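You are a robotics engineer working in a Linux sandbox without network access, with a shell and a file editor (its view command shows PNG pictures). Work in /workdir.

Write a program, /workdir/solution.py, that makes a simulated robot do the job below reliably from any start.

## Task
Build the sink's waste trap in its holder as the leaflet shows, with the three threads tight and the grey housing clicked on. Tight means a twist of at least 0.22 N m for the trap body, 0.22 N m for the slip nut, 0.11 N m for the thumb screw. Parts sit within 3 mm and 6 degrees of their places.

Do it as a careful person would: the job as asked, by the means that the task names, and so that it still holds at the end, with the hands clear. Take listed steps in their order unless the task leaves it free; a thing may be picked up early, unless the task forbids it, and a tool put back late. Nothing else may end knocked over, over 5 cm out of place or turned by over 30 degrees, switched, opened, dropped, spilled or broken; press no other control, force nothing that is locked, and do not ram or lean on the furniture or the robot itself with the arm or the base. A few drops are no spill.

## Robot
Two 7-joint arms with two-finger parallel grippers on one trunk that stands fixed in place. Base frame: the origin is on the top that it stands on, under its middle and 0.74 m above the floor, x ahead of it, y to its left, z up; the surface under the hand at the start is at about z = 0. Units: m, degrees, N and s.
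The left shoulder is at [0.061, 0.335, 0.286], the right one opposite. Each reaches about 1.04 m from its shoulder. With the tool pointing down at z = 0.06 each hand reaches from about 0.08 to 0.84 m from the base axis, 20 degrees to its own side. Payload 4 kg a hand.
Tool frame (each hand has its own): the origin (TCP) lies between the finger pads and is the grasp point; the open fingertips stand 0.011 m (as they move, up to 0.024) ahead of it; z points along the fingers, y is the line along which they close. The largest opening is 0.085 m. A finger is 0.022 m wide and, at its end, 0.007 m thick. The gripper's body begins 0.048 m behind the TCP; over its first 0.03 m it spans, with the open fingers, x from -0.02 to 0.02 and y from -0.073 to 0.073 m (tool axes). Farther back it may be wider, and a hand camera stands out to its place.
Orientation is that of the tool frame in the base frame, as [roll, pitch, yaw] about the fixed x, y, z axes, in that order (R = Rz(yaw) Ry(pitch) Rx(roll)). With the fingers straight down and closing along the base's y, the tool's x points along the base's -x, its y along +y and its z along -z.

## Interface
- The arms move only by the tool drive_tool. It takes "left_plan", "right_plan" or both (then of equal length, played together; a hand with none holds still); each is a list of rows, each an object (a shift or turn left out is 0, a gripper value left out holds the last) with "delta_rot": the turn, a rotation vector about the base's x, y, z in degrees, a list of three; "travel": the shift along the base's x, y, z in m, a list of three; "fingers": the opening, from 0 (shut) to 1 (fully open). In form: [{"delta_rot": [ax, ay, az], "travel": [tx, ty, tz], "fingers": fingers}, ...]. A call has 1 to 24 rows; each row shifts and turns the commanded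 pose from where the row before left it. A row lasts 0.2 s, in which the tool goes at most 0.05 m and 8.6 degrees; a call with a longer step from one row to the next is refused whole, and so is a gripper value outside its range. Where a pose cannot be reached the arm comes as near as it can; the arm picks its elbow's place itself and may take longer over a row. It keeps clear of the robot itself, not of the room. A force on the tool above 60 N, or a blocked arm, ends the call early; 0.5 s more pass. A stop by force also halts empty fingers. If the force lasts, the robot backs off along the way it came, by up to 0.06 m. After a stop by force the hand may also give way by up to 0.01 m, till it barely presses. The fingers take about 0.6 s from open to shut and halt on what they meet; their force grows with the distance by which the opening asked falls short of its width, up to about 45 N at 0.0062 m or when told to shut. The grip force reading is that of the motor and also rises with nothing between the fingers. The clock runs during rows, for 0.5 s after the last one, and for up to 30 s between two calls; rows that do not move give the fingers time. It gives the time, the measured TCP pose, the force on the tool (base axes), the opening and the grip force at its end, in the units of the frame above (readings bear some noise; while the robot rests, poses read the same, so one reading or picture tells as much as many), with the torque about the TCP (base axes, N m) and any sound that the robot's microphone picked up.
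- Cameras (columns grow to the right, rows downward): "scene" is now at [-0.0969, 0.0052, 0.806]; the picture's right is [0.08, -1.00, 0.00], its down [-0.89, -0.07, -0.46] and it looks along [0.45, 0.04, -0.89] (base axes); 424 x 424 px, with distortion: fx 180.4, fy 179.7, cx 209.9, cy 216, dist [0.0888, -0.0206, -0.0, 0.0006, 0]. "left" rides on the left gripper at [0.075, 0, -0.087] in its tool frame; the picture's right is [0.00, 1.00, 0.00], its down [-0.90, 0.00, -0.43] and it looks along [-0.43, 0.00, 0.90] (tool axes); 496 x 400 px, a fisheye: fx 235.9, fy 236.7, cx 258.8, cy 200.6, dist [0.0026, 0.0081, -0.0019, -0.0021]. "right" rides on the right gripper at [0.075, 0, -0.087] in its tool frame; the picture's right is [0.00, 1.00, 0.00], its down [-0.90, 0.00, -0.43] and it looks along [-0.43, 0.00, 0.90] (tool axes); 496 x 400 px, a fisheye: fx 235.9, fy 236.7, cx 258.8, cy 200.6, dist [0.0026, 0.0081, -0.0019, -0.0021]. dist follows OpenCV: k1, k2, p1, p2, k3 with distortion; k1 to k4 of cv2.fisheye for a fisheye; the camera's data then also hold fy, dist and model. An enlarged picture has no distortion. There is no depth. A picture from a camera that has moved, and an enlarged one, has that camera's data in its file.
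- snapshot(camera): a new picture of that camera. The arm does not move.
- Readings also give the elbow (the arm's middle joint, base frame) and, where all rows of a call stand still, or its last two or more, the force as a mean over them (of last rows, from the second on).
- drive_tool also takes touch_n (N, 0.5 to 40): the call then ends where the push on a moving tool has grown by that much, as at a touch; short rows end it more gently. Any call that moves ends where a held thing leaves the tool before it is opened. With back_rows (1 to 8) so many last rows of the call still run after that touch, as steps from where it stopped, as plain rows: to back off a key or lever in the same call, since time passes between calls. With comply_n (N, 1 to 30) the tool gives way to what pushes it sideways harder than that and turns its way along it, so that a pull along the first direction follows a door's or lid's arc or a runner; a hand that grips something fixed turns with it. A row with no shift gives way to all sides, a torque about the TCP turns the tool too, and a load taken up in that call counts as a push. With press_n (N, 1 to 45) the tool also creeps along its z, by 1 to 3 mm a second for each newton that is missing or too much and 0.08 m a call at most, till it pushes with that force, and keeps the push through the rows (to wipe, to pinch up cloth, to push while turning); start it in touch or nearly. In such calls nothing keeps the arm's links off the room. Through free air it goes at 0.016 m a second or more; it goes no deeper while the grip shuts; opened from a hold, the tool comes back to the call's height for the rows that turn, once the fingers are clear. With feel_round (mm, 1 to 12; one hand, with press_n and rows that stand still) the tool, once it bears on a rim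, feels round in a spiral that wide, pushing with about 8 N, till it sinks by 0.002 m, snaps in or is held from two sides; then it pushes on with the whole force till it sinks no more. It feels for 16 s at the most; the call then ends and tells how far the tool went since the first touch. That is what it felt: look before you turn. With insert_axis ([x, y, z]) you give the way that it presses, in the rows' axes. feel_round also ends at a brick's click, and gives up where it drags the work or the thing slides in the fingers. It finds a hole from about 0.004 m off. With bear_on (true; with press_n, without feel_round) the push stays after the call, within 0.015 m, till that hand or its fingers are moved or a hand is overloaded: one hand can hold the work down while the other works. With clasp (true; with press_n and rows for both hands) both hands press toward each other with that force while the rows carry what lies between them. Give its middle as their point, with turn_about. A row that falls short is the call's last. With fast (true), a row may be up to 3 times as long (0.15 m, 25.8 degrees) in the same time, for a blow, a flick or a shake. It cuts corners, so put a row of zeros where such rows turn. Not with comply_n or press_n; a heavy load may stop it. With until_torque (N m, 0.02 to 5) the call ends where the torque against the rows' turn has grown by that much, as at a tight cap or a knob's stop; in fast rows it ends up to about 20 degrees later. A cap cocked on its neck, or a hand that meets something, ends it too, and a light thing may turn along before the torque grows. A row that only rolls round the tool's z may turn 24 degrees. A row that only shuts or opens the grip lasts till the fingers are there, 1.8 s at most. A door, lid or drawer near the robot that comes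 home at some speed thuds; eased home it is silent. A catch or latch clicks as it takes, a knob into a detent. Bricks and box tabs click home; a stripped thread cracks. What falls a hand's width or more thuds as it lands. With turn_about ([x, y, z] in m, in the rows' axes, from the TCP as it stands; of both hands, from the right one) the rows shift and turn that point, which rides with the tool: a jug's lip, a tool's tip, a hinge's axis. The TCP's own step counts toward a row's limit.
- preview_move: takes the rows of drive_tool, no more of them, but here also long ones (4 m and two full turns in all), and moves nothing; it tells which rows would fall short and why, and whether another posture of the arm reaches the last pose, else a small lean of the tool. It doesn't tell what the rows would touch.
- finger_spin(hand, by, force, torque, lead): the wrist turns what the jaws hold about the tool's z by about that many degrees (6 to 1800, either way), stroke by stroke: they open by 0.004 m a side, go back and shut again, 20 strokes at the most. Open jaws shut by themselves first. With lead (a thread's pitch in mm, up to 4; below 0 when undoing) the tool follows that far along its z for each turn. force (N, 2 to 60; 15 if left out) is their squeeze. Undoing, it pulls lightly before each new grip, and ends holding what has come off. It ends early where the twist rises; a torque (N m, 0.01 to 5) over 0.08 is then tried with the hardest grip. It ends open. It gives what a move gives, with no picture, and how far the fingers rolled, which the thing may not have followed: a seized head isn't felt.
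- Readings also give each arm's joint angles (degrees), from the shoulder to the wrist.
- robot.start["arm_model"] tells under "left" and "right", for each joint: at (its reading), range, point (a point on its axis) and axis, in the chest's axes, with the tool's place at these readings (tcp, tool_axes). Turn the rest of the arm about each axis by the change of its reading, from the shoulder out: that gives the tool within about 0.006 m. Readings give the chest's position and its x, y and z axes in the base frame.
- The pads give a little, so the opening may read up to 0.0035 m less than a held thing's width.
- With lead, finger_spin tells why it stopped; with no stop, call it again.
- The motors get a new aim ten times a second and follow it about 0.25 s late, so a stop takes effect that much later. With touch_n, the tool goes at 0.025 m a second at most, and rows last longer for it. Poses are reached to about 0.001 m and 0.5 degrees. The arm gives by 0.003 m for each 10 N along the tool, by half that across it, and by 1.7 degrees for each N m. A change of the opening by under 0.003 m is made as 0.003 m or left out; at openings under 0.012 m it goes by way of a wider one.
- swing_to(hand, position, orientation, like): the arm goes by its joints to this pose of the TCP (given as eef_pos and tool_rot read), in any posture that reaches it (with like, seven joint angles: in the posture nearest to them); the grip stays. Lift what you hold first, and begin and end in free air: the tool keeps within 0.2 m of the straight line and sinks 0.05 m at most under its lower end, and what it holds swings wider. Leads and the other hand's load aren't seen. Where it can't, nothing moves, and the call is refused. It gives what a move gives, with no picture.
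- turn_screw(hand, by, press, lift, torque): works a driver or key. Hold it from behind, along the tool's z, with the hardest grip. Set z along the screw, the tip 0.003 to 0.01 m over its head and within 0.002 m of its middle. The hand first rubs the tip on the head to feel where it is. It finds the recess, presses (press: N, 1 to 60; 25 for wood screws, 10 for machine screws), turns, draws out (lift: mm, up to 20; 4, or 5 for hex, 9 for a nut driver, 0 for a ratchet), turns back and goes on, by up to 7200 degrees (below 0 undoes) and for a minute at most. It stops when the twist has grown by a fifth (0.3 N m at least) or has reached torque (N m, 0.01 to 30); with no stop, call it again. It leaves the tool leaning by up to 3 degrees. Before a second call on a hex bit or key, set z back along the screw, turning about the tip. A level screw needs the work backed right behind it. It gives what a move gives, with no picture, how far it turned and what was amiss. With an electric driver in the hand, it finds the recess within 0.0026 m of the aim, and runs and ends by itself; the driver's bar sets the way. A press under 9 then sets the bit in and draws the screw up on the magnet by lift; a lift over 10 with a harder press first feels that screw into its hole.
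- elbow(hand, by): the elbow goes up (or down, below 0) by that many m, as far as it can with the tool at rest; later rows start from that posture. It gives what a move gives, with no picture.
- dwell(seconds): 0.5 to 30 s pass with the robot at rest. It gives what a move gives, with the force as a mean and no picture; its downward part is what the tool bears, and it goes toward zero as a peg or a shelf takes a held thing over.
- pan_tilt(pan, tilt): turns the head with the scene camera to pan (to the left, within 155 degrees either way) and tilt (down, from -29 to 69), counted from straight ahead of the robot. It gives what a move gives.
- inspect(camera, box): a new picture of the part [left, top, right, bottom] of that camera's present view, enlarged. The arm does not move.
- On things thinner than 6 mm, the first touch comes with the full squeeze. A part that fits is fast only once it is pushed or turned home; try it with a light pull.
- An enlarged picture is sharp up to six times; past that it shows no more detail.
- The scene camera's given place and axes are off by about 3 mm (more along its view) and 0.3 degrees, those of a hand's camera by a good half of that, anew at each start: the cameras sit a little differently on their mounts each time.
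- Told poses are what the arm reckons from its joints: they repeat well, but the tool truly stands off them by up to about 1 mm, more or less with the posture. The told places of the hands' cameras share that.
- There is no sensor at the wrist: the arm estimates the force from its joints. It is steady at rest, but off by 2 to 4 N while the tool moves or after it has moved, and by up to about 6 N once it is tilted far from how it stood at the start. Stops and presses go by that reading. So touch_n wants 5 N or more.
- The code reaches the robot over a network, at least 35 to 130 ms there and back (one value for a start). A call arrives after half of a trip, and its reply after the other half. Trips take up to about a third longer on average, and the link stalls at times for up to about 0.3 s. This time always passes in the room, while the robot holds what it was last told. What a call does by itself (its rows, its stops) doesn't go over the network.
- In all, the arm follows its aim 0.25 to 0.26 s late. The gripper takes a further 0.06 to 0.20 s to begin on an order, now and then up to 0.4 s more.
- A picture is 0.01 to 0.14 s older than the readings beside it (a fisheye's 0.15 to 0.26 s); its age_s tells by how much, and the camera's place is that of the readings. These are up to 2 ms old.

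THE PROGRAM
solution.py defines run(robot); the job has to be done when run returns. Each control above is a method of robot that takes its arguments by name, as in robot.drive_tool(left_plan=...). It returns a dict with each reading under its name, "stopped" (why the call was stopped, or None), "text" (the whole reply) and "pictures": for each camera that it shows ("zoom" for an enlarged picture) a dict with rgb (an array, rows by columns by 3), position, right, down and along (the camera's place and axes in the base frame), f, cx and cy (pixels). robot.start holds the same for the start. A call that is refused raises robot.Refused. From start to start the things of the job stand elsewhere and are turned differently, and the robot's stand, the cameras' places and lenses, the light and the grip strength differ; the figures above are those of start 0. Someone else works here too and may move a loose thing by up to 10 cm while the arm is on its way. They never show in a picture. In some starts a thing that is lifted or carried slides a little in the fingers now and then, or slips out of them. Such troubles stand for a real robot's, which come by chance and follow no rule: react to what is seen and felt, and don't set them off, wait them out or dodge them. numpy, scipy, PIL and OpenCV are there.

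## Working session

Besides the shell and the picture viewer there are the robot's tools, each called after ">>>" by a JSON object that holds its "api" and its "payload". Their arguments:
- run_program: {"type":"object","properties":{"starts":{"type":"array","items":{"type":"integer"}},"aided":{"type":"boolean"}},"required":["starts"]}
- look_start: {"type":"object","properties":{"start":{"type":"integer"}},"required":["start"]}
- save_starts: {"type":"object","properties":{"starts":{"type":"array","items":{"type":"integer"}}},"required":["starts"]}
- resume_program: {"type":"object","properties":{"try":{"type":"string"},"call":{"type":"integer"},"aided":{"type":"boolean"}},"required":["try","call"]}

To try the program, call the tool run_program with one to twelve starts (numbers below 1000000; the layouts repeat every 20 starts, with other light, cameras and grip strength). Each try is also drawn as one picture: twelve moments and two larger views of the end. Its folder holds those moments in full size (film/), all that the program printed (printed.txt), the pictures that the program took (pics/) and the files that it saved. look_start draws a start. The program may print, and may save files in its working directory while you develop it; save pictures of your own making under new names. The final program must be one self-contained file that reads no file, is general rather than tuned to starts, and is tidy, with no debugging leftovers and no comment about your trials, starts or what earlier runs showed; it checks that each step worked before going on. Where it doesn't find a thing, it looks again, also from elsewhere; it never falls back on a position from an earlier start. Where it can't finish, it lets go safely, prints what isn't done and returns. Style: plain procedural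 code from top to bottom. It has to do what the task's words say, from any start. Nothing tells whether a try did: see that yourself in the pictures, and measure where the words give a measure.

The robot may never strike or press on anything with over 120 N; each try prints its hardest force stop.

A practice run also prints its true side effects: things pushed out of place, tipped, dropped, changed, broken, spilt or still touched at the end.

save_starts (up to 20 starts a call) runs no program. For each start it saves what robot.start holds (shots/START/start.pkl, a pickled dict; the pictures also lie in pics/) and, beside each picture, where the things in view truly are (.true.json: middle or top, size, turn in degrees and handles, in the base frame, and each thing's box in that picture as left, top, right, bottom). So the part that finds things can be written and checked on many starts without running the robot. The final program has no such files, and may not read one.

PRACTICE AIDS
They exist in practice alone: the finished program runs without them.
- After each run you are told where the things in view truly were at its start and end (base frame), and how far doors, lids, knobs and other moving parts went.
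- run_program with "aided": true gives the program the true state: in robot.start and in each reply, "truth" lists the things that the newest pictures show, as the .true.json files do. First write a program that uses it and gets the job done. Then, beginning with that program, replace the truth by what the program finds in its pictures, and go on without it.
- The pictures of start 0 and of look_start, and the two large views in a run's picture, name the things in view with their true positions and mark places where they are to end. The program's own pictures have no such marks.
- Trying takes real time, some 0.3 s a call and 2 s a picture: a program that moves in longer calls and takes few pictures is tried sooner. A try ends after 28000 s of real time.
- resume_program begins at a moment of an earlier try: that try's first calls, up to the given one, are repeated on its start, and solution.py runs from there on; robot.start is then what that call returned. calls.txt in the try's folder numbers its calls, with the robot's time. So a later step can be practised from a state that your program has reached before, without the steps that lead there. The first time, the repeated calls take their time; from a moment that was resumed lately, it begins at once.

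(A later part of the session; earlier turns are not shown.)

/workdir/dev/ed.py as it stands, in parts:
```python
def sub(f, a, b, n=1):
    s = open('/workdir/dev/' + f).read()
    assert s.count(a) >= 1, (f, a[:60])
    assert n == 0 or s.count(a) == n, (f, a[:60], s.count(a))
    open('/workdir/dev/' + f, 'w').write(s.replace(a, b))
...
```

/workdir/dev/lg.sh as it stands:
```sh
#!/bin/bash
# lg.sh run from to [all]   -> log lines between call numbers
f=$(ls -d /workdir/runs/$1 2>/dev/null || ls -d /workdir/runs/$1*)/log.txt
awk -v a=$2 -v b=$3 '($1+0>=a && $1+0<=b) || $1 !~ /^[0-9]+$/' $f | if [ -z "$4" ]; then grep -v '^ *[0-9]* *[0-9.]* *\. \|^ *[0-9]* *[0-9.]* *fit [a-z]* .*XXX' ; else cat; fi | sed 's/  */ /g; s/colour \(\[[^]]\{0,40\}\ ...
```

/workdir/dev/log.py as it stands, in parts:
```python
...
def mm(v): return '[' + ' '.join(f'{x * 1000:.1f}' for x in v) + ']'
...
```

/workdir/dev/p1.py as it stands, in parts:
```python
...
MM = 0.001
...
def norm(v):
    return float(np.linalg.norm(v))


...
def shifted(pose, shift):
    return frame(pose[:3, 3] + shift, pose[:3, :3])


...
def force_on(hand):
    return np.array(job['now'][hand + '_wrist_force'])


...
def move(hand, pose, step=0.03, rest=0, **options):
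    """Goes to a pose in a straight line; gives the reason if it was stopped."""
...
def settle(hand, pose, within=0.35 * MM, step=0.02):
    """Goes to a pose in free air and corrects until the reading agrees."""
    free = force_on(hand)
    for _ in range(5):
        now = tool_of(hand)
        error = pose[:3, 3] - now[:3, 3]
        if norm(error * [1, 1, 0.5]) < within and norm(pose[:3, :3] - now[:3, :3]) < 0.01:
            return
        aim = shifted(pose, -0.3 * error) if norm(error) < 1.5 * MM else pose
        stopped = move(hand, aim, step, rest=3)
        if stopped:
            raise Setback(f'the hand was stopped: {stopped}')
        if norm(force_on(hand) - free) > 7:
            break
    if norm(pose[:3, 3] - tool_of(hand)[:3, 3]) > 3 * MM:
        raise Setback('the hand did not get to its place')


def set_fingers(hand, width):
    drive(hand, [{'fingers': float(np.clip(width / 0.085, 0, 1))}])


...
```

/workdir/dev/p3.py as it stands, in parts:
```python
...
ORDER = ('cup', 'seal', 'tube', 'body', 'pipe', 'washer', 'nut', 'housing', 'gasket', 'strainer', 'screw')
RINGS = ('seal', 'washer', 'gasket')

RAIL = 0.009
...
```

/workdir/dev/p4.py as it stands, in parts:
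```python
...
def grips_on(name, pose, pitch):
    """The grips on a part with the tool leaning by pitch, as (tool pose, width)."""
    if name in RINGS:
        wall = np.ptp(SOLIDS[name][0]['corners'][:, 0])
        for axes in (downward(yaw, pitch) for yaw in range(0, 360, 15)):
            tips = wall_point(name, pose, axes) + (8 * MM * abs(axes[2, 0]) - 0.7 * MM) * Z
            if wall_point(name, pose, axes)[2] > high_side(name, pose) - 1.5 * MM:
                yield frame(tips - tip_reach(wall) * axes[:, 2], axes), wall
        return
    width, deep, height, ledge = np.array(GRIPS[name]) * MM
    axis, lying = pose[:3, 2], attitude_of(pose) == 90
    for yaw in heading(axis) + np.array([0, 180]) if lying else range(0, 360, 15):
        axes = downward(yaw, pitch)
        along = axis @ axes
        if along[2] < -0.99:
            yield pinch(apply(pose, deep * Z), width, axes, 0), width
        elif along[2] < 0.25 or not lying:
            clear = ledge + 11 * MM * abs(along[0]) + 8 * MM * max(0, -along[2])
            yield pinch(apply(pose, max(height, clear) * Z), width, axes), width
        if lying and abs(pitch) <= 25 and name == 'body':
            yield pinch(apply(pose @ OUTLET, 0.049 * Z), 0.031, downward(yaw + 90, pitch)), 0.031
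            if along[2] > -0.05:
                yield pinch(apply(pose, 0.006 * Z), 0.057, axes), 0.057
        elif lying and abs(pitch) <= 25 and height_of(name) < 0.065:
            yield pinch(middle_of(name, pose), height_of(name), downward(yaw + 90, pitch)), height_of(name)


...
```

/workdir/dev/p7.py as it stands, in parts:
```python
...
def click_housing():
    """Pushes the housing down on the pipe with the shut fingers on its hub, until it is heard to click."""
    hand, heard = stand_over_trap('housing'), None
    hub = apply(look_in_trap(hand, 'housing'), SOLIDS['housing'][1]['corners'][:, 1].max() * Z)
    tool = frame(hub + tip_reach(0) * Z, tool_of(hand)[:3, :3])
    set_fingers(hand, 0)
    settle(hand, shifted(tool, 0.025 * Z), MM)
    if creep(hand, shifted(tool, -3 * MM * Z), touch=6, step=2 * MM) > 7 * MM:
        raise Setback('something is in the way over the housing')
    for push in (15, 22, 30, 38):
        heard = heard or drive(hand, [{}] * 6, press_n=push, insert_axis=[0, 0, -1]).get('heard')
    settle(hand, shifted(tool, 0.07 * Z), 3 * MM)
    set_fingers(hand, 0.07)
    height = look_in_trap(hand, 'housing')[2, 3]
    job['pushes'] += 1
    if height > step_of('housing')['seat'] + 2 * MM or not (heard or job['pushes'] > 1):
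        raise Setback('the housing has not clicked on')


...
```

```bash
cd /workdir/dev; W=200 ./lg.sh 043_start3 100 125 | head -20; for s in 9 10; do W=200 ./lg.sh 042_start$s 86 100 all; grep -m1 'found seal' /workdir/runs/042_start$s/log.txt;  W=200 ./lg.sh 042_start$s 100 125 | grep 'fit seal' | head -1; done; W=200 ./lg.sh 041_start3 88 102 all
```

```text
 100 213.4 > install seal
 100 213.4 > look_where_left seal
 100 213.4 > look_down 
 107 230.9 found seal [227.5 108.9 9.0] tilt 0.0 yaw 0
 107 230.9 missing []
 109 235.6 > look_at left seal
 110 235.6 fit seal q=0.89 [227.5 109.5 9.0] tilt 0.0 yaw 0 | TRUE [228.0 109.0 11.0] tilt 0 yaw -80.0 z [9.0 13.0] err [-0.5 0.5 -0.0]
 110 235.6 < look_at [227.5 109.5 9.0] tilt 0.0 yaw 0
 110 235.6 > pick_up seal right lean 0 w 3.7 room 25.0
 116 254.8 > look_at right seal
 117 254.8 fit seal q=0.84 [227.3 108.2 9.0] tilt 0.0 yaw 0 | TRUE [228.0 109.0 11.0] tilt 0 yaw -80.0 z [9.0 13.0] err [-0.7 -0.8 -0.0]
 117 254.8 < look_at [227.3 108.2 9.0] tilt 0.0 yaw 0
 122 263.8 > set_in seal right lean 0 w 3.7 room 25.0
 122 263.8 > line_up seal right lean 0 w 3.7 room 25.0
 125 266.9 held seal q=0.81 [347.6 -48.0 100.3] tilt 1.6 yaw 0 moved [-0.2 1.3 0.7] | TRUE [348.0 -48.0 102.0] tilt 1 yaw -81.0 z [99.0 104.0] err [-0.4 0.0 0.2]
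 86 193.4 . inspec - {'camera': 'right', 'box': [191, 157, 330, 295]}
 86 193.4 fit cup q=0.74 [348.1 -49.3 12.4] tilt 0.0 yaw 0 | TRUE [348.0 -50.0 43.0] tilt 0 yaw 87.0 z [12.0 74.0] err [0.1 0.7 0.4]
 86 193.4 < look_in_trap [348.1 -49.3 12.4] tilt 0.0 yaw 0 
 86 193.4 > install seal
 86 193.4 > pick_up seal right lean 0 w 3.7 room 25.0
 87 197.6 . drive_ r 12r {'touch_n': 15} -> [348.3 -50.6 154.2] F[ 1.5 0.4 -2. ] w74.2 j7 71
 88 198.9 . drive_ r 1r f=14.7 -> [348.4 -50.6 154.2] F[ 1.7 0.4 -1.9] w14.9 j7 71
 89 201.0 . swing_ r -> [222.7 126.1 107.1] F[ 3.1 -1.7 -2. ] w14.9 j7 93
 90 202.1 . drive_ r 3r -> [222.8 126.1 107.1] F[ 3.3 -1.7 -2. ] w14.9 j7 93
 90 202.1 > look_at right seal
 91 202.1 . inspec - {'camera': 'right', 'box': [179, 133, 280, 233]}
 91 202.1 fit seal q=0.86 [217.0 101.0 9.0] tilt 0.0 yaw 0 | TRUE [217.0 101.0 11.0] tilt 0 yaw -83.0 z [9.0 13.0] err [0.0 0.0 -0.0]
 91 202.1 < look_at [217.0 101.0 9.0] tilt 0.0 yaw 0
 92 205.8 . drive_ r 14r {'touch_n': 10} -> [224.0 127.5 37.6] F[ 3.1 -0.8 -0.9] w14.9 j7 92
 93 207.2 . drive_ r 4r -> [224.0 127.7 36.4] F[ 2.6 0.3 -0.9] w14.9 j7 92
 94 208.5 . drive_ r 4r -> [224.4 126.6 36.5] F[ 2.4 -0.1 -1.1] w14.9 j7 92
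 95 209.8 . drive_ r 4r -> [224.3 126.6 36.5] F[ 2.5 0.1 -1.3] w14.9 j7 92
 96 211.0 . drive_ r 3r {'touch_n': 7} -> [224.0 126.7 32.9] F[ 1.6 -1.2 0.9] w14.9 j7 92
 97 212.0 . drive_ r 1r f=0.0 -> [224.1 126.8 31.8] F[ 3.2 -0.6 -1. ] w0.0 j7 92
 97 212.0 !! pick_up: the fingers did not get hold of the seal
 97 212.0 !! install: the fingers did not get hold of the seal
 97 212.0 > withdraw 
 98 212.9 . drive_ r 1r f=8.0 -> [224.1 126.8 32.0] F[ 3.4 0.1 -0.8] w7.9 j7 92
 99 215.9 . drive_ r 12r {'touch_n': 15} -> [224.0 127.2 92.4] F[ 3.2 -0.9 -1.9] w7.9 j7 93
 99 215.9 > install seal
 99 215.9 > look_where_left seal
 99 215.9 > look_down 
 100 219.8 . swing_ r -> [504.1 -351.3 206.8] F[ 3. 0.1 -1.2] w7.9 j7 47
 File "solution.py", line 2235, in run
 else: _run(robot)
 ~~~~^^^^^^^
 File "solution.py", line 2098, in run
 if not persist(install, name):
 ~~~~~~~^^^^^^^^^^^^^^^
 File "solution.py", line 2050, in persist
 step(*arguments)
 ~~~~^^^^^^^^^^^^
 File "solution.py", line 2211, in install
 return _install(name)
 File "solution.py", line 2182, in wrapper
 try: r = fn(*a, **k)
 ~~^^^^^^^^^
 File "solution.py", line 2033, in install
 set_in(fetch(name))
 ~~~~~~^^^^^^^^^^^^^
 File "solution.py", line 2182, in wrapper
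 try: r = fn(*a, **k)
 ~~^^^^^^^^^
 File "solution.py", line 1905, in set_in
 line_up(grip)
 ~~~~~~~^^^^^^
 File "solution.py", line 2182, in wrapper
 try: r = fn(*a, **k)
 ~~^^^^^^^^^
 File "solution.py", line 1861, in line_up
 pose = fit_held(close_up(hand, (name, tool_of(hand) @ grip['held']), margin=0.014), grip)
 File "solution.py", line 2172, in fit_held
 L['held'] = True; pose = _fit_held(view, grip)
 ~~~~~~~~~^^^^^^^^^^^^
 File "solution.py", line 1522, in fit_held
 quality, pose = fits[fits[1][0] > fits[0][0] + 0.03]
 ~~~~^^^^^^^^^^^^^^^^^^^^^^^^^^^^^^^^
TypeError: list indices must be integers or slices, not numpy.bool

  14    19.0     found seal [218.3 95.0 9.0] tilt 0.0 yaw 0
 109 237.7 fit seal q=0.87 [247.9 106.2 9.0] tilt 0.0 yaw 0 | TRUE [248.0 106.0 11.0] tilt 0 yaw -17.0 z [9.0 13.0] err [-0.1 0.2 -0.0]
 86 193.1 . inspec - {'camera': 'left', 'box': [206, 169, 318, 281]}
 86 193.1 fit cup q=0.80 [348.0 -49.0 12.3] tilt 0.0 yaw 0 | TRUE [348.0 -50.0 43.0] tilt 0 yaw -32.0 z [12.0 74.0] err [0.0 1.0 0.3]
 86 193.1 < look_in_trap [348.0 -49.0 12.3] tilt 0.0 yaw 0 
 86 193.1 > install seal
 86 193.1 > pick_up seal right lean 0 w 3.7 room 25.0
 87 195.5 . drive_ r 1r f=14.7 -> [157.2 -693.8 309.2] F[2.1 0.3 1.7] w14.4 j7 1
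 88 199.2 . swing_ l -> [490.5 393.6 206.9] F[ 0.1 -1.9 0. ] w75.2 j7 40
 89 202.8 . swing_ l -> [157.0 694.0 309.2] F[-0.2 -0.3 0.1] w75.2 j7 1
 90 206.8 . swing_ r -> [478.2 -329.5 208.5] F[ 0.7 0.5 -0.8] w14.4 j7 46
 91 210.7 . swing_ r -> [169.4 92.2 107.7] F[-0.3 0.5 0.5] w14.4 j7 88
 92 211.9 . drive_ r 3r -> [169.2 92.1 107.4] F[-0.3 0.5 0.5] w14.4 j7 88
 92 211.9 > look_at right seal
 93 211.9 . inspec - {'camera': 'right', 'box': [180, 133, 280, 233]}
 93 211.9 fit seal q=0.85 [162.9 64.9 9.0] tilt 0.0 yaw 0 | TRUE [163.0 65.0 11.0] tilt 0 yaw -88.0 z [9.0 13.0] err [-0.1 -0.1 -0.0]
 93 211.9 < look_at [162.9 64.9 9.0] tilt 0.0 yaw 0
 94 215.8 . drive_ r 15r {'touch_n': 10} -> [169.0 90.1 36.6] F[0.4 1. 1.1] w14.4 j7 87
 95 217.2 . drive_ r 4r -> [170.0 90.6 36.9] F[-0.3 1.6 -0.2] w14.4 j7 87
 96 218.3 . drive_ r 3r {'touch_n': 7} -> [169.6 90.4 33.3] F[1.4 1.3 3.3] w14.4 j7 86
 97 219.5 . drive_ r 1r f=0.0 -> [169.4 90.7 32.0] F[0.3 1.1 0.2] w0.0 j7 87
 97 219.5 !! pick_up: the fingers did not get hold of the seal
 97 219.5 !! install: the fingers did not get hold of the seal
 97 219.5 > withdraw 
 98 220.5 . drive_ r 1r f=8.0 -> [169.5 90.8 32.1] F[0.4 1. 0.3] w7.9 j7 87
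 99 223.4 . drive_ r 12r {'touch_n': 15} -> [169.5 90.4 92.1] F[-0.1 2.4 1.4] w7.9 j7 88
 99 223.4 > install seal
 99 223.4 > look_where_left seal
 99 223.4 > look_down 
 100 227.6 . swing_ r -> [480.9 -332.0 200.6] F[1. 0.3 1.3] w7.9 j7 44
 File "solution.py", line 2235, in run
 else: _run(robot)
 ~~~~^^^^^^^
 File "solution.py", line 2098, in run
 if not persist(install, name):
 ~~~~~~~^^^^^^^^^^^^^^^
 File "solution.py", line 2050, in persist
 step(*arguments)
 ~~~~^^^^^^^^^^^^
 File "solution.py", line 2211, in install
 return _install(name)
 File "solution.py", line 2182, in wrapper
 try: r = fn(*a, **k)
 ~~^^^^^^^^^
 File "solution.py", line 2033, in install
 set_in(fetch(name))
 ~~~~~~^^^^^^^^^^^^^
 File "solution.py", line 2182, in wrapper
 try: r = fn(*a, **k)
 ~~^^^^^^^^^
 File "solution.py", line 1905, in set_in
 line_up(grip)
 ~~~~~~~^^^^^^
 File "solution.py", line 2182, in wrapper
 try: r = fn(*a, **k)
 ~~^^^^^^^^^
 File "solution.py", line 1861, in line_up
 pose = fit_held(close_up(hand, (name, tool_of(hand) @ grip['held']), margin=0.014), grip)
 File "solution.py", line 2172, in fit_held
 L['held'] = True; pose = _fit_held(view, grip)
 ~~~~~~~~~^^^^^^^^^^^^
 File "solution.py", line 1522, in fit_held
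 quality, pose = fits[fits[1][0] > fits[0][0] + 0.03]
 ~~~~^^^^^^^^^^^^^^^^^^^^^^^^^^^^^^^^
TypeError: list indices must be integers or slices, not numpy.bool

  14    19.3     found seal [154.7 66.6 9.0] tilt 0.0 yaw 0
 109 245.2 fit seal q=0.90 [161.9 71.7 9.0] tilt 0.0 yaw 0 | TRUE [162.0 71.0 11.0] tilt 0 yaw -95.0 z [9.0 13.0] err [-0.1 0.7 -0.0]
 88 176.8 . swing_ r -> [231.6 132.3 106.6] F[-0.3 1.9 1.4] w14.4 j7 94
 89 178.0 . drive_ r 3r -> [231.8 132.8 107.4] F[0.6 1.5 1.2] w14.4 j7 94
 89 178.0 > look_at right seal
 90 178.0 . inspec - {'camera': 'right', 'box': [178, 133, 278, 233]}
 90 178.0 fit seal q=0.82 [224.4 106.7 9.0] tilt 0.0 yaw 0 | TRUE [225.0 107.0 11.0] tilt 0 yaw -90.0 z [9.0 13.0] err [-0.6 -0.3 -0.0]
 90 178.0 < look_at [224.4 106.7 9.0] tilt 0.0 yaw 0
 91 181.7 . drive_ r 15r {'touch_n': 10} -> [231.6 132.1 36.3] F[1. 2.1 2.4] w14.4 j7 93
 92 182.6 . drive_ r 2r {'touch_n': 7} -> [231.7 133.4 32.7] F[-0.1 1.5 4. ] w14.1 j7 93
 93 183.8 . drive_ r 1r f=0.0 -> [231.7 133.3 32.6] F[0.1 1.7 3.1] w5.5 j7 94
 94 184.7 . drive_ r 2r -> [231.4 132.7 43.5] F[-0.6 1.8 -1.1] w5.5 j7 94
 95 186.7 . drive_ r 7r -> [232.1 133.4 92.6] F[ 1.3 1.2 -0.4] w5.5 j7 94
 95 186.7 > set_in seal right lean 0 w 3.7 room 25.0
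 95 186.7 > line_up seal right lean 0 w 3.7 room 25.0
 96 188.7 . swing_ r -> [354.8 -24.6 123.2] F[-0.5 3.5 1.9] w5.5 j7 120
 97 189.8 . drive_ r 3r -> [354.6 -24.2 123.0] F[-0.6 3.6 2. ] w5.5 j7 120
 98 189.8 . inspec - {'camera': 'right', 'box': [146, 159, 286, 298]}
 98 189.8 held seal q=0.53 [348.2 -49.6 101.6] tilt 5.1 yaw 0 moved [0.1 -0.1 2.2] | TRUE [349.0 -49.0 103.0] tilt 6 yaw -88.0 z [98.0 108.0] err [-1.0 -0.5 0.6]
 99 190.8 . drive_ r 1r {'touch_n': 8} -> [354.4 -26.0 122.9] F[-0.3 2.2 0.4] w5.5 j7 127
 100 191.9 . drive_ r 3r {'touch_n': 8} -> [354.5 -25.8 108.3] F[1.2 2.9 3.1] w5.5 j7 126
 101 193.1 . drive_ r 3r -> [354.8 -25.7 108.7] F[1.2 2.8 3.2] w5.5 j7 126
 102 193.1 . inspec - {'camera': 'right', 'box': [153, 163, 272, 282]}
 102 193.1 held seal q=0.74 [347.3 -49.9 85.4] tilt 2.8 yaw 0 moved [0.2 -0.1 -0.9] | TRUE [348.0 -49.0 88.0] tilt 4 yaw -88.0 z [83.0 93.0] err [-0.6 -0.8 -0.6]
```

```bash
cd /workdir/runs; for d in 03[5-9]* 04*; do awk -v d=$d '/> pick_up (seal|washer|gasket)/{on=1; nm=$5; hd=$6} on&&/fit /{fit=$0} on&&/drive_/&&!/f=0.0/{prev=$0} on&&/f=0.0/{match(prev,/-> \[[^]]*\] F\[[^]]*\]/); a=substr(prev,RSTART+3,RLENGTH-3); match($0,/-> \[[^]]*\] F\[[^]]*\] w[0-9.]*/); b=substr($0,RSTART+3,RLENGTH-3); match(fit,/\[[^]]*\]/); f=substr(fit,RSTART,RLENGTH); match(fit,/err \[[^]]*\]/); print d,nm,hd,f,substr(fit,RSTART,RLENGTH),a,b; on=0}' $d/log.txt 2>/dev/null; done | sed 's/  */ /g' | sort -k2,2 -s
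```

```text
038_start0 gasket left [433.5 82.8 9.0] err [0.5 -0.2 0.3] [410.8 95.8 33.5] F[-0.8 -1.5 -0.1] [411.0 95.7 33.5] F[-0.8 -1.5 0. ] w7.8
038_start0 gasket left [427.8 85.5 9.0] err [0.8 -0.5 0.3] [427.8 112.0 33.4] F[-1. -1.5 -1.5] [427.8 112.0 33.4] F[-1.1 -1.4 -1.6] w7.8
039_start2 gasket left [360.7 90.2 9.0] err [0.7 0.2 0.3] [342.3 109.2 33.2] F[ 1.1 -1.3 -0.3] [342.3 109.2 33.2] F[ 1.1 -1.3 -0.3] w7.6
040_start1 gasket left [469.9 335.0 9.0] err [-1.1 0.0 0.3] [444.0 335.2 33.1] F[0.4 1.3 0.9] [443.9 335.2 33.1] F[-0.1 1.2 0.2] w7.6
040_start1 gasket left [346.4 149.7 218.5] err [-0.7 0.7 -0.2] [333.7 172.3 241.9] F[-1.2 0.7 0.5] [333.5 172.5 243.9] F[-0.7 -0.2 5.1] w7.6
041_start3 gasket left [394.3 109.7 9.0] err [-0.7 0.7 0.3] [368.9 116.6 33.0] F[ 0.5 -0.8 4.6] [368.9 116.4 33.0] F[ 0.2 -1.1 3.7] w7.6
041_start4 gasket left [408.6 36.8 9.0] err [0.6 0.8 0.3] [390.6 55.1 33.4] F[-1.1 0.9 1.1] [390.7 55.1 33.5] F[-2. 0.8 -0.2] w7.5
041_start5 gasket left [351.6 237.7 9.0] err [-0.4 0.7 0.3] [326.2 230.3 33.5] F[0.6 1.5 3.1] [326.7 230.4 33.4] F[1. 0.6 3.8] w7.5
041_start6 gasket left [409.5 111.9 9.0] err [-0.5 0.9 0.3] [386.3 126.1 33.5] F[-0.1 0.1 3.5] [385.9 126.2 33.4] F[1.7 0.1 3.8] w7.7
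041_start6 gasket right [347.6 -49.4 218.5] err [-0.4 -0.3 -0.2] [374.0 -49.6 242.1] F[ 0. 0.9 -0.1] [374.7 -49.5 244.4] F[0.4 0.6 4.4] w7.7
041_start8 gasket right [429.9 -37.4 9.0] err [-0.1 0.6 0.3] [448.4 -18.7 32.9] F[ 0.9 -1. 4.2] [448.2 -18.7 33.0] F[ 0.2 -2.8 5.1] w8.0
038_start0 seal left [265.8 88.2 9.0] err [0.8 -0.8 -0.0] [246.4 106.8 33.5] F[-1. -0.5 -0.9] [246.4 106.9 33.4] F[-1.2 -0.8 -1. ] w5.2
039_start1 seal right [301.9 315.6 9.0] err [-0.1 -0.4 -0.0] [308.9 341.3 33.4] F[-0.2 1.5 0.8] [308.9 341.3 33.5] F[-0.3 1.6 1. ] w5.3
039_start2 seal right [189.8 81.9 9.0] err [-0.2 0.9 -0.0] [196.4 107.5 33.7] F[-1.3 -0.1 -0.2] [196.3 107.5 33.7] F[-1.3 0. -0.1] w0.0
039_start2 seal right [189.9 90.9 9.0] err [-0.1 0.9 -0.0] [197.5 116.5 33.8] F[ 1.1 0.6 -0.9] [197.4 116.5 32.5] F[ 1.4 0.4 -0.4] w5.6
039_start3 seal right [224.0 106.4 9.0] err [-1.0 -0.6 -0.0] [230.7 131.9 33.4] F[1.5 2.2 1. ] [230.7 131.9 33.3] F[1.9 2. 0.9] w5.5
039_start4 seal left [240.7 31.7 9.0] err [0.7 0.7 -0.0] [213.9 33.0 33.4] F[-1.3 -1.6 0.2] [213.8 31.9 33.4] F[-0.9 -1. 0. ] w5.3
041_start3 seal right [224.4 106.7 9.0] err [-0.6 -0.3 -0.0] [231.7 133.4 32.7] F[-0.1 1.5 4. ] [231.7 133.3 32.6] F[0.1 1.7 3.1] w5.5
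041_start4 seal left [240.5 31.4 9.0] err [0.5 0.4 -0.0] [213.7 31.2 33.3] F[-0.5 1.1 0. ] [213.7 31.2 33.5] F[-0.4 0.4 0.6] w5.3
041_start5 seal right [181.3 243.3 9.0] err [0.3 -0.7 -0.0] [200.2 224.0 33.0] F[-0.1 -1.1 0.9] [200.2 224.0 33.1] F[-1.7 -0.9 -0.1] w5.5
041_start6 seal right [245.4 157.6 9.0] err [-0.6 0.6 -0.0] [252.5 183.2 32.3] F[-0.3 2. 0.3] [252.3 184.3 32.4] F[-0.3 1.4 0.8] w5.6
041_start7 seal right [290.7 270.7 9.0] err [0.7 -0.3 -0.0] [298.6 296.7 32.4] F[1.5 1.2 1.7] [298.2 296.6 32.0] F[1.4 1.3 1.4] w5.7
041_start8 seal right [259.6 -21.1 9.0] err [-0.4 0.9 -0.0] [272.6 2.4 33.0] F[ 1.2 -0.2 2.8] [272.6 2.4 32.9] F[ 0.1 -1. 2.1] w5.1
041_start8 seal right [348.3 -149.4 65.9] err [0.2 1.1 0.8] [361.6 -171.0 96.1] F[ 0.9 -2.3 2.5] [362.4 -171.2 97.7] F[ 1.4 -2.3 5.9] w0.0
042_start10 seal right [162.9 64.9 9.0] err [-0.1 -0.1 -0.0] [169.6 90.4 33.3] F[1.4 1.3 3.3] [169.4 90.7 32.0] F[0.3 1.1 0.2] w0.0
042_start10 seal right [161.7 71.1 9.0] err [-0.3 0.1 -0.0] [168.7 96.7 32.9] F[1. 0. 1.7] [168.8 97.0 32.8] F[ 1.6 -0.5 1.7] w5.2
042_start3 seal right [224.2 106.8 9.0] err [-0.8 -0.2 -0.0] [231.4 133.0 32.9] F[0.3 1.6 4.3] [231.3 132.3 32.0] F[-0.1 1.2 3.5] w5.5
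042_start5 seal right [181.2 243.5 9.0] err [0.2 -0.5 -0.0] [206.6 250.7 32.9] F[-1.1 0.3 2.1] [206.2 251.0 32.9] F[-1.5 0.3 3.1] w5.5
042_start6 seal right [245.7 157.1 9.0] err [-0.3 0.1 -0.0] [252.8 183.1 32.8] F[0.2 0.6 0.5] [252.7 183.1 32.6] F[0.4 0.6 0.3] w5.3
042_start7 seal right [291.0 270.6 9.0] err [1.0 -0.4 -0.0] [298.0 296.5 31.7] F[2. 0.7 1.9] [298.0 296.6 31.9] F[2.3 0.9 1.4] w5.7
042_start9 seal right [217.0 101.0 9.0] err [0.0 0.0 -0.0] [224.0 126.7 32.9] F[ 1.6 -1.2 0.9] [224.1 126.8 31.8] F[ 3.2 -0.6 -1. ] w0.0
042_start9 seal right [247.8 106.3 9.0] err [-0.2 0.3 -0.0] [234.2 128.9 32.1] F[ 4.1 -1.3 -2.2] [234.2 128.9 32.2] F[ 4.1 -1.1 -1.9] w5.6
043_start3 seal right [224.5 106.5 9.0] err [-0.5 -0.5 -0.0] [231.8 131.8 33.3] F[-1.3 1.6 2.7] [231.7 132.8 33.3] F[-1.5 1.2 2.2] w0.0
043_start3 seal right [227.3 108.2 9.0] err [-0.7 -0.8 -0.0] [234.2 133.9 32.4] F[1.9 2.6 2.8] [234.2 133.9 32.4] F[1.9 2.6 2.9] w5.1
043_start5 seal right [181.2 243.5 9.0] err [0.2 -0.5 -0.0] [207.0 250.9 33.1] F[-1.6 -0.5 1.6] [207.0 250.7 33.0] F[-0.8 0.1 0.5] w5.5
038_start0 washer left [349.7 85.5 9.0] err [0.7 -0.5 0.0] [336.8 98.2 33.6] F[-0.5 -1.2 -0.1] [336.8 98.2 33.6] F[-0.8 -1. 0.1] w7.0
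039_start1 washer left [385.9 325.4 9.0] err [-1.1 0.4 0.0] [367.9 325.5 33.6] F[-0.9 0.7 -0.2] [367.4 325.5 33.5] F[-0.6 0.9 0. ] w6.7
039_start2 washer left [275.9 85.5 9.0] err [0.9 0.5 0.0] [263.0 98.7 33.2] F[-0.3 0.1 0. ] [263.0 98.6 33.3] F[-0.7 -0.2 -0.1] w7.1
039_start3 washer left [309.7 108.4 9.0] err [-0.3 1.4 0.0] [297.4 121.0 33.6] F[-0.3 0.5 0.7] [296.2 121.1 33.6] F[0.3 0.5 0.5] w7.2
040_start1 washer left [346.5 150.8 185.9] err [-1.4 0.2 -0.2] [363.4 146.2 216.9] F[0.5 1.2 3.3] [363.7 146.4 216.6] F[-0.7 1.2 3.5] w0.0
041_start3 washer left [309.7 108.8 9.0] err [-0.3 0.8 0.0] [297.1 121.5 32.9] F[-0.8 0.1 3.2] [297.3 121.5 32.9] F[-0.7 0. 3.7] w7.2
041_start3 washer right [310.4 -212.5 0.0] err [-0.6 -0.5 0.0] [326.2 -203.2 24.3] F[0.4 1.7 3.6] [326.2 -203.2 24.3] F[0.4 1.8 2.7] w6.5
041_start3 washer left [348.0 -49.1 186.8] err [0.1 0.4 0.6] [336.2 -61.6 217.8] F[-0.7 0.1 1.2] [336.5 -61.7 217.3] F[-0.2 0. 2. ] w8.0
041_start4 washer left [324.0 33.2 9.0] err [1.0 0.2 0.0] [311.5 45.4 33.4] F[ 0.1 -0.5 4. ] [311.8 45.8 33.4] F[ 0.8 -1.2 2.1] w7.3
041_start5 washer right [265.9 239.2 9.0] err [-0.1 -0.8 0.0] [271.1 257.7 32.9] F[-0.7 0.3 1. ] [271.1 256.7 33.0] F[-0.5 1.2 -0.5] w7.2
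041_start6 washer left [327.5 134.7 9.0] err [-0.5 0.7 0.0] [311.8 143.5 33.3] F[0.2 0. 4.3] [311.8 143.5 33.3] F[0.1 0. 3.9] w7.7
041_start7 washer left [373.7 254.3 9.0] err [0.7 0.3 0.0] [364.7 269.9 33.4] F[ 0.8 -1.1 0.9] [364.7 269.9 33.4] F[ 0.8 -1. 0.8] w6.7
041_start7 washer left [347.7 150.4 187.6] err [-0.2 0.5 0.3] [355.7 136.1 219.8] F[ 1.9 -0.3 -0.2] [355.6 136.2 219.9] F[ 1.7 -0.1 0. ] w6.7
041_start7 washer left [502.8 251.6 9.0] err [-0.2 0.6 4.0] [498.2 269.7 32.5] F[-1.6 0.8 0.9] [498.2 269.8 32.4] F[-1.6 0.9 0.8] w0.0
041_start7 washer left [488.9 249.3 9.0] err [0.9 0.3 2.0] [489.1 267.1 32.4] F[ 1. 0.5 -1.2] [489.2 267.3 32.7] F[ 1.4 0.8 -1.4] w3.6
041_start7 washer left [463.2 260.8 0.0] err [2.2 -5.2 -8.9] [475.7 273.1 24.4] F[-0.9 2.6 3.4] [475.4 272.6 24.4] F[-0.8 2.1 4.5] w7.6
041_start8 washer right [344.8 -28.8 9.0] err [-0.2 1.2 0.0] [356.8 -15.4 33.1] F[ 1.6 -1.2 2.1] [356.8 -15.4 33.1] F[ 1.2 -1.5 1.9] w6.7
043_start3 washer left [309.5 108.5 9.0] err [-0.5 1.5 0.0] [296.9 121.5 33.0] F[-0.2 0.3 3.2] [296.8 121.6 33.0] F[-0.1 0.2 1.3] w7.6
043_start3 washer right [346.9 -50.5 186.0] err [-0.7 -0.1 -0.1] [365.0 -49.1 216.6] F[2.5 3.1 8.3] [365.5 -49.4 216.7] F[1.6 2.1 9.3] w0.0
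043_start5 washer right [266.6 239.1 9.0] err [-0.4 0.1 0.0] [271.3 257.5 33.2] F[0.1 1.1 0.7] [271.4 257.5 33.1] F[0.4 0.7 0.8] w7.2
```

```bash
cd /workdir/dev; python - <<'E'
from ed import *
sub('p7.py',"""    settle(hand, shifted(tool, 0.07 * Z), 3 * MM)
    set_fingers(hand, 0.07)
""","""    move(hand, shifted(tool, 0.07 * Z), 0.012)
    set_fingers(hand, 0.07)
""")
sub('p1.py',"""        if norm(force_on(hand) - free) > 7:
            break
""","""        if norm(force_on(hand) - free) > 7 and norm(force_on(hand)) > norm(free):
            break
""")
sub('p4.py',"(8 * MM * abs(axes[2, 0]) - 0.7 * MM) * Z","(8 * abs(axes[2, 0]) - RINGS[name]) * MM * Z")
sub('p3.py',"RINGS = ('seal', 'washer', 'gasket')\n","# The rings, and how far the fingertips reach below each of them, in mm.\nRINGS = {'seal': 1.8, 'washer': 0.7, 'gasket': 0.7}\n")
E
grep -n 'RINGS' p?.py | grep -v 'in RINGS'; ./build.sh log.py; python -c "import ast;ast.parse(open('/workdir/solution.py').read())"; grep -n "middle\[2\] - 2" p6.py
```

```text
p3.py:51:RINGS = {'seal': 1.8, 'washer': 0.7, 'gasket': 0.7}
p4.py:177:            tips = wall_point(name, pose, axes) + (8 * abs(axes[2, 0]) - RINGS[name]) * MM * Z
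235:        pose = frame([*middle[:2], max(wall_point(name, pose, tool[:3, :3])[2], middle[2] - 2 * MM)])
```

>>> {"api": "run_program", "payload": {"starts": [3,6,7,9,10,11], "aided": true}}

```text
start 3: the program ran to its end; ended at 1632 s after 619 calls; force stops 0; side effects: none; picture: runs/044_start3/film.png
truly, at the start (base frame, m): trap cup middle [0.237, -0.078, 0.031], turned 62.0 degrees; cup seal middle [0.225, 0.107, 0.011], turned -90.0 degrees; dip tube middle [0.222, -0.235, 0.03], turned -8.0 degrees; inlet pipe middle [0.119, 0.221, 0.048], turned -156.0 degrees; pipe washer middle [0.31, 0.107, 0.012], turned -90.0 degrees; waste gasket middle [0.395, 0.108, 0.011], turned -90.0 degrees; waste strainer middle [0.195, 0.321, 0.006], turned -61.0 degrees; trap body middle [0.349, -0.217, 0.025], turned -106.0 degrees; slip nut middle [0.597, 0.273, 0.012], turned -34.0 degrees; waste housing middle [0.404, 0.262, 0.023], turned -142.0 degrees; thumb screw middle [0.386, 0.023, 0.01], turned -122.0 degrees; trap leaflet middle [0.595, 0.004, 0.133], turned -90.0 degrees; screw block middle [0.288, 0.265, 0.011], turned -90.0 degrees; seal rest middle [0.31, 0.107, 0.005], turned -90.0 degrees; soap grate middle [0.378, -0.355, 0.007], turned -86.0 degrees; short flask middle [0.438, -0.435, 0.04], turned -90.0 degrees
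truly, at the end (base frame, m): trap cup middle [0.348, -0.05, 0.043], turned 28.0 degrees; cup seal middle [0.348, -0.05, 0.059], turned -85.0 degrees; dip tube middle [0.349, -0.051, 0.067], turned -6.0 degrees; inlet pipe middle [0.348, -0.05, 0.145], turned -156.0 degrees; pipe washer middle [0.348, -0.05, 0.146], turned -96.0 degrees; waste gasket middle [0.348, -0.05, 0.219], turned -87.0 degrees; waste strainer middle [0.348, -0.05, 0.218], turned -62.0 degrees; trap body middle [0.349, -0.067, 0.102], turned -86.0 degrees; slip nut middle [0.348, -0.05, 0.141], turned -55.0 degrees; waste housing middle [0.348, -0.05, 0.198], turned -140.0 degrees; thumb screw middle [0.348, -0.05, 0.22], turned -160.0 degrees; bamboo tray middle [0.308, 0.75, 0.018], turned -90.0 degrees; stone stand middle [0.323, -0.632, 0.011], turned -90.0 degrees; black collar middle [0.258, -0.435, 0.013], turned -90.0 degrees; tall flask middle [0.438, -0.835, 0.055], turned -90.0 degrees; bristle head middle [0.443, -0.735, 0.023], turned -90.0 degrees
Setback: the fingers did not get hold of the seal.
Setback: the screw is not tight yet.
The trap is built, tight and clicked on.

start 6: the program ran to its end; ended at 1494 s after 582 calls; force stops 0; side effects: none; picture: runs/044_start6/film.png
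truly, at the start (base frame, m): trap cup middle [0.384, -0.265, 0.031], turned 75.0 degrees; cup seal middle [0.246, 0.157, 0.011], turned -106.0 degrees; dip tube middle [0.453, 0.024, 0.03], turned -72.0 degrees; inlet pipe middle [0.168, 0.057, 0.048], turned 155.0 degrees; pipe washer middle [0.328, 0.134, 0.012], turned -106.0 degrees; waste gasket middle [0.41, 0.111, 0.011], turned -106.0 degrees; waste strainer middle [0.083, 0.122, 0.006], turned 8.0 degrees; trap body middle [0.285, -0.033, 0.028], turned 35.0 degrees; slip nut middle [0.184, -0.156, 0.012], turned 72.0 degrees; waste housing middle [0.397, 0.275, 0.023], turned 12.0 degrees; thumb screw middle [0.264, 0.331, 0.01], turned -156.0 degrees; soap grate middle [0.378, -0.355, 0.007], turned -86.0 degrees; trap leaflet middle [0.613, 0.054, 0.133], turned -89.0 degrees; screw block middle [0.288, 0.265, 0.011], turned -90.0 degrees; seal rest middle [0.328, 0.134, 0.005], turned -106.0 degrees; short flask middle [0.438, -0.435, 0.04], turned -90.0 degrees
truly, at the end (base frame, m): trap cup middle [0.348, -0.05, 0.043], turned 88.0 degrees; inlet pipe middle [0.348, -0.05, 0.145], turned 154.0 degrees; waste gasket middle [0.348, -0.049, 0.219], turned -106.0 degrees; waste strainer middle [0.348, -0.05, 0.218], turned 7.0 degrees; trap body middle [0.346, -0.066, 0.102], turned -97.0 degrees; slip nut middle [0.348, -0.05, 0.141], turned 54.0 degrees; waste housing middle [0.348, -0.05, 0.198], turned 10.0 degrees; thumb screw middle [0.348, -0.05, 0.22], turned -129.0 degrees; bamboo tray middle [0.308, 0.75, 0.018], turned -90.0 degrees; stone stand middle [0.323, -0.632, 0.011], turned -90.0 degrees; black collar middle [0.258, -0.435, 0.013], turned -90.0 degrees; tall flask middle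 [0.438, -0.835, 0.055], turned -90.0 degrees; bristle head middle [0.443, -0.735, 0.023], turned -90.0 degrees; long pump tube middle [0.408, -0.964, 0.07], turned -90.0 degrees; neck seal middle [0.343, -0.445, 0.005], turned -90.0 degrees; soap block middle [0.443, -0.535, 0.014], turned -6.0 degrees
Setback: the fingers did not get hold of the strainer.
Setback: there is no clear way for the arm.
The trap is built, tight and clicked on.

start 7: the program ran to its end; ended at 1359 s after 520 calls; force stops 0; side effects: none; picture: runs/044_start7/film.png
truly, at the start (base frame, m): trap cup middle [0.244, 0.009, 0.031], turned 47.0 degrees; cup seal middle [0.29, 0.271, 0.011], turned -101.0 degrees; dip tube middle [0.475, 0.157, 0.03], turned 108.0 degrees; inlet pipe middle [0.229, 0.097, 0.048], turned 114.0 degrees; pipe washer middle [0.373, 0.254, 0.012], turned -101.0 degrees; waste gasket middle [0.457, 0.237, 0.011], turned -101.0 degrees; waste strainer middle [0.158, 0.426, 0.006], turned 103.0 degrees; trap body middle [0.415, -0.035, 0.025], turned 66.0 degrees; slip nut middle [0.383, 0.392, 0.012], turned -174.0 degrees; waste housing middle [0.178, 0.294, 0.023], turned 179.0 degrees; thumb screw middle [0.2, 0.152, 0.01], turned 7.0 degrees; screw block middle [0.288, 0.465, 0.011], turned -90.0 degrees; soap grate middle [0.378, -0.155, 0.007], turned -86.0 degrees; black pump head middle [0.264, -0.16, 0.009], turned -90.0 degrees; seal rest middle [0.373, 0.254, 0.005], turned -101.0 degrees; trap leaflet middle [0.622, 0.21, 0.133], turned -90.0 degrees
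truly, at the end (base frame, m): trap cup middle [0.348, 0.15, 0.043], turned 29.0 degrees; cup seal middle [0.347, 0.151, 0.059], turned -110.0 degrees; dip tube middle [0.347, 0.151, 0.067], turned 103.0 degrees; inlet pipe middle [0.348, 0.151, 0.145], turned 118.0 degrees; pipe washer middle [0.348, 0.15, 0.146], turned -94.0 degrees; waste gasket middle [0.348, 0.151, 0.219], turned -100.0 degrees; waste strainer middle [0.348, 0.151, 0.218], turned 102.0 degrees; trap body middle [0.346, 0.134, 0.102], turned -96.0 degrees; slip nut middle [0.348, 0.15, 0.141], turned 164.0 degrees; waste housing middle [0.348, 0.151, 0.198], turned 179.0 degrees; thumb screw middle [0.348, 0.151, 0.22], turned 162.0 degrees; long pump tube middle [0.408, -0.764, 0.07], turned -90.0 degrees; short pump tube middle [0.408, -0.816, 0.085], turned -90.0 degrees; pump block middle [0.408, -0.79, 0.047], turned -90.0 degrees; tall flask middle [0.438, -0.635, 0.055], turned -90.0 degrees; screw block middle [0.289, 0.465, 0.011], turned -90.0 degrees
The trap is built, tight and clicked on.

start 9: the program ran to its end; ended at 4299 s after 1716 calls; force stops 0; side effects: none; picture: runs/044_start9/film.png
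truly, at the start (base frame, m): trap cup middle [0.366, -0.213, 0.031], turned 77.0 degrees; cup seal middle [0.217, 0.101, 0.011], turned -83.0 degrees; dip tube middle [0.459, -0.24, 0.03], turned 144.0 degrees; inlet pipe middle [0.283, 0.358, 0.048], turned 35.0 degrees; pipe washer middle [0.301, 0.111, 0.012], turned -83.0 degrees; waste gasket middle [0.385, 0.122, 0.011], turned -83.0 degrees; waste strainer middle [0.219, -0.075, 0.006], turned -167.0 degrees; trap body middle [0.425, -0.063, 0.028], turned -147.0 degrees; slip nut middle [0.382, 0.278, 0.012], turned 44.0 degrees; waste housing middle [0.141, 0.256, 0.023], turned -70.0 degrees; thumb screw middle [0.256, 0.027, 0.01], turned 102.0 degrees; trap leaflet middle [0.619, 0.024, 0.133], turned -90.0 degrees; seal rest middle [0.301, 0.111, 0.005], turned -83.0 degrees; screw block middle [0.288, 0.265, 0.011], turned -90.0 degrees; soap grate middle [0.378, -0.355, 0.007], turned -86.0 degrees; short flask middle [0.438, -0.435, 0.04], turned -90.0 degrees
truly, at the end (base frame, m): trap cup middle [0.348, -0.05, 0.043], turned 28.0 degrees; inlet pipe middle [0.348, -0.05, 0.145], turned 36.0 degrees; waste gasket middle [0.348, -0.051, 0.219], turned -78.0 degrees; waste strainer middle [0.348, -0.05, 0.218], turned -166.0 degrees; trap body middle [0.348, -0.066, 0.102], turned -91.0 degrees; slip nut middle [0.348, -0.05, 0.141], turned 21.0 degrees; waste housing middle [0.348, -0.05, 0.198], turned -70.0 degrees; thumb screw middle [0.348, -0.05, 0.22], turned -159.0 degrees; bamboo tray middle [0.308, 0.75, 0.018], turned -90.0 degrees; stone stand middle [0.323, -0.632, 0.011], turned -90.0 degrees; black collar middle [0.258, -0.435, 0.013], turned -90.0 degrees; tall flask middle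 [0.438, -0.835, 0.055], turned -90.0 degrees; bristle head middle [0.443, -0.735, 0.023], turned -90.0 degrees; long pump tube middle [0.408, -0.964, 0.07], turned -90.0 degrees; neck seal middle [0.343, -0.445, 0.005], turned -90.0 degrees; soap block middle [0.443, -0.535, 0.014], turned -6.0 degrees
Setback: the fingers did not get hold of the seal.
Setback: the screw is not where it was seen.
Setback: the screw is not where it seemed to be.
Setback: the screw is not where it seemed to be.
Setback: the screw is nowhere to be seen.
Setback: the screw is not where it seemed to be.
Setback: the screw is not where it seemed to be.
Setback: the screw is nowhere to be seen.
The trap is built, tight and clicked on.

start 10: the program ran to its end; ended at 1822 s after 808 calls; force stops 0; side effects: none; picture: runs/044_start10/film.png
truly, at the start (base frame, m): trap cup middle [0.187, -0.285, 0.031], turned -53.0 degrees; cup seal middle [0.163, 0.065, 0.011], turned -88.0 degrees; dip tube middle [0.448, -0.054, 0.03], turned -62.0 degrees; inlet pipe middle [0.241, 0.152, 0.048], turned -127.0 degrees; pipe washer middle [0.248, 0.068, 0.012], turned -88.0 degrees; waste gasket middle [0.333, 0.072, 0.011], turned -88.0 degrees; waste strainer middle [0.193, -0.155, 0.006], turned -20.0 degrees; trap body middle [0.361, -0.203, 0.025], turned 89.0 degrees; slip nut middle [0.415, 0.303, 0.012], turned -33.0 degrees; waste housing middle [0.19, -0.06, 0.023], turned 169.0 degrees; thumb screw middle [0.43, 0.214, 0.01], turned -146.0 degrees; trap leaflet middle [0.604, 0.001, 0.133], turned -89.0 degrees; soap grate middle [0.378, -0.355, 0.007], turned -86.0 degrees; short flask middle [0.438, -0.435, 0.04], turned -90.0 degrees; screw block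 middle [0.288, 0.265, 0.011], turned -90.0 degrees; seal rest middle [0.248, 0.068, 0.005], turned -88.0 degrees
truly, at the end (base frame, m): trap cup middle [0.348, -0.05, 0.043], turned -31.0 degrees; cup seal middle [0.348, -0.05, 0.059], turned -44.0 degrees; inlet pipe middle [0.347, -0.05, 0.145], turned -133.0 degrees; waste gasket middle [0.347, -0.051, 0.219], turned -91.0 degrees; waste strainer middle [0.347, -0.051, 0.218], turned -28.0 degrees; trap body middle [0.349, -0.066, 0.102], turned -86.0 degrees; slip nut middle [0.348, -0.05, 0.141], turned -7.0 degrees; waste housing middle [0.347, -0.05, 0.198], turned 161.0 degrees; thumb screw middle [0.347, -0.05, 0.22], turned -50.0 degrees; bamboo tray middle [0.308, 0.75, 0.018], turned -90.0 degrees; stone stand middle [0.323, -0.632, 0.011], turned -90.0 degrees; black collar middle [0.258, -0.435, 0.013], turned -90.0 degrees; tall flask middle [0.438, -0.835, 0.055], turned -90.0 degrees; bristle head middle [0.443, -0.735, 0.023], turned -90.0 degrees; long pump tube middle [0.408, -0.964, 0.07], turned -90.0 degrees; neck seal middle [0.343, -0.445, 0.005], turned -90.0 degrees
Setback: the fingers did not get hold of the seal.
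Setback: the arm was stopped: stopped (left hand): the held thing left the tool; the commanded pose is now the measured one.
Setback: the screw could not be taken from above.
Setback: the screw could not be taken from above.
Setback: the screw could not be lifted.
The trap is built, tight and clicked on.

start 11: the program ran to its end; ended at 1396 s after 549 calls; force stops 0; side effects: none; picture: runs/044_start11/film.png
truly, at the start (base frame, m): trap cup middle [0.347, -0.194, 0.031], turned -60.0 degrees; cup seal middle [0.268, 0.083, 0.011], turned -75.0 degrees; dip tube middle [0.118, 0.0, 0.03], turned 35.0 degrees; inlet pipe middle [0.254, 0.009, 0.048], turned 143.0 degrees; pipe washer middle [0.35, 0.105, 0.012], turned -75.0 degrees; waste gasket middle [0.432, 0.127, 0.011], turned -75.0 degrees; waste strainer middle [0.166, 0.191, 0.006], turned 87.0 degrees; trap body middle [0.448, -0.052, 0.025], turned -156.0 degrees; slip nut middle [0.329, 0.196, 0.012], turned -78.0 degrees; waste housing middle [0.473, 0.352, 0.023], turned 33.0 degrees; thumb screw middle [0.212, 0.267, 0.01], turned -73.0 degrees; trap leaflet middle [0.624, 0.019, 0.133], turned -90.0 degrees; seal rest middle [0.35, 0.105, 0.005], turned -75.0 degrees; soap grate middle [0.378, -0.355, 0.007], turned -86.0 degrees; black pump head middle [0.265, -0.36, 0.009], turned -90.0 degrees; short flask middle [0.438, -0.435, 0.04], turned -90.0 degrees
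truly, at the end (base frame, m): trap cup middle [0.348, -0.05, 0.043], turned -92.0 degrees; cup seal middle [0.348, -0.05, 0.059], turned -74.0 degrees; inlet pipe middle [0.348, -0.05, 0.145], turned 145.0 degrees; pipe washer middle [0.348, -0.05, 0.146], turned -66.0 degrees; waste gasket middle [0.348, -0.05, 0.219], turned -75.0 degrees; waste strainer middle [0.349, -0.049, 0.218], turned 86.0 degrees; trap body middle [0.348, -0.067, 0.102], turned -91.0 degrees; slip nut middle [0.348, -0.05, 0.141], turned -98.0 degrees; waste housing middle [0.348, -0.05, 0.198], turned 32.0 degrees; thumb screw middle [0.348, -0.05, 0.22], turned 163.0 degrees; bamboo tray middle [0.308, 0.75, 0.018], turned -90.0 degrees; stone stand middle [0.323, -0.632, 0.011], turned -90.0 degrees; black collar middle [0.258, -0.435, 0.013], turned -90.0 degrees; tall flask middle [0.438, -0.835, 0.055], turned -90.0 degrees; bristle head middle [0.443, -0.735, 0.023], turned -90.0 degrees; long pump tube middle [0.408, -0.964, 0.07], turned -90.0 degrees
The trap is built, tight and clicked on.
```

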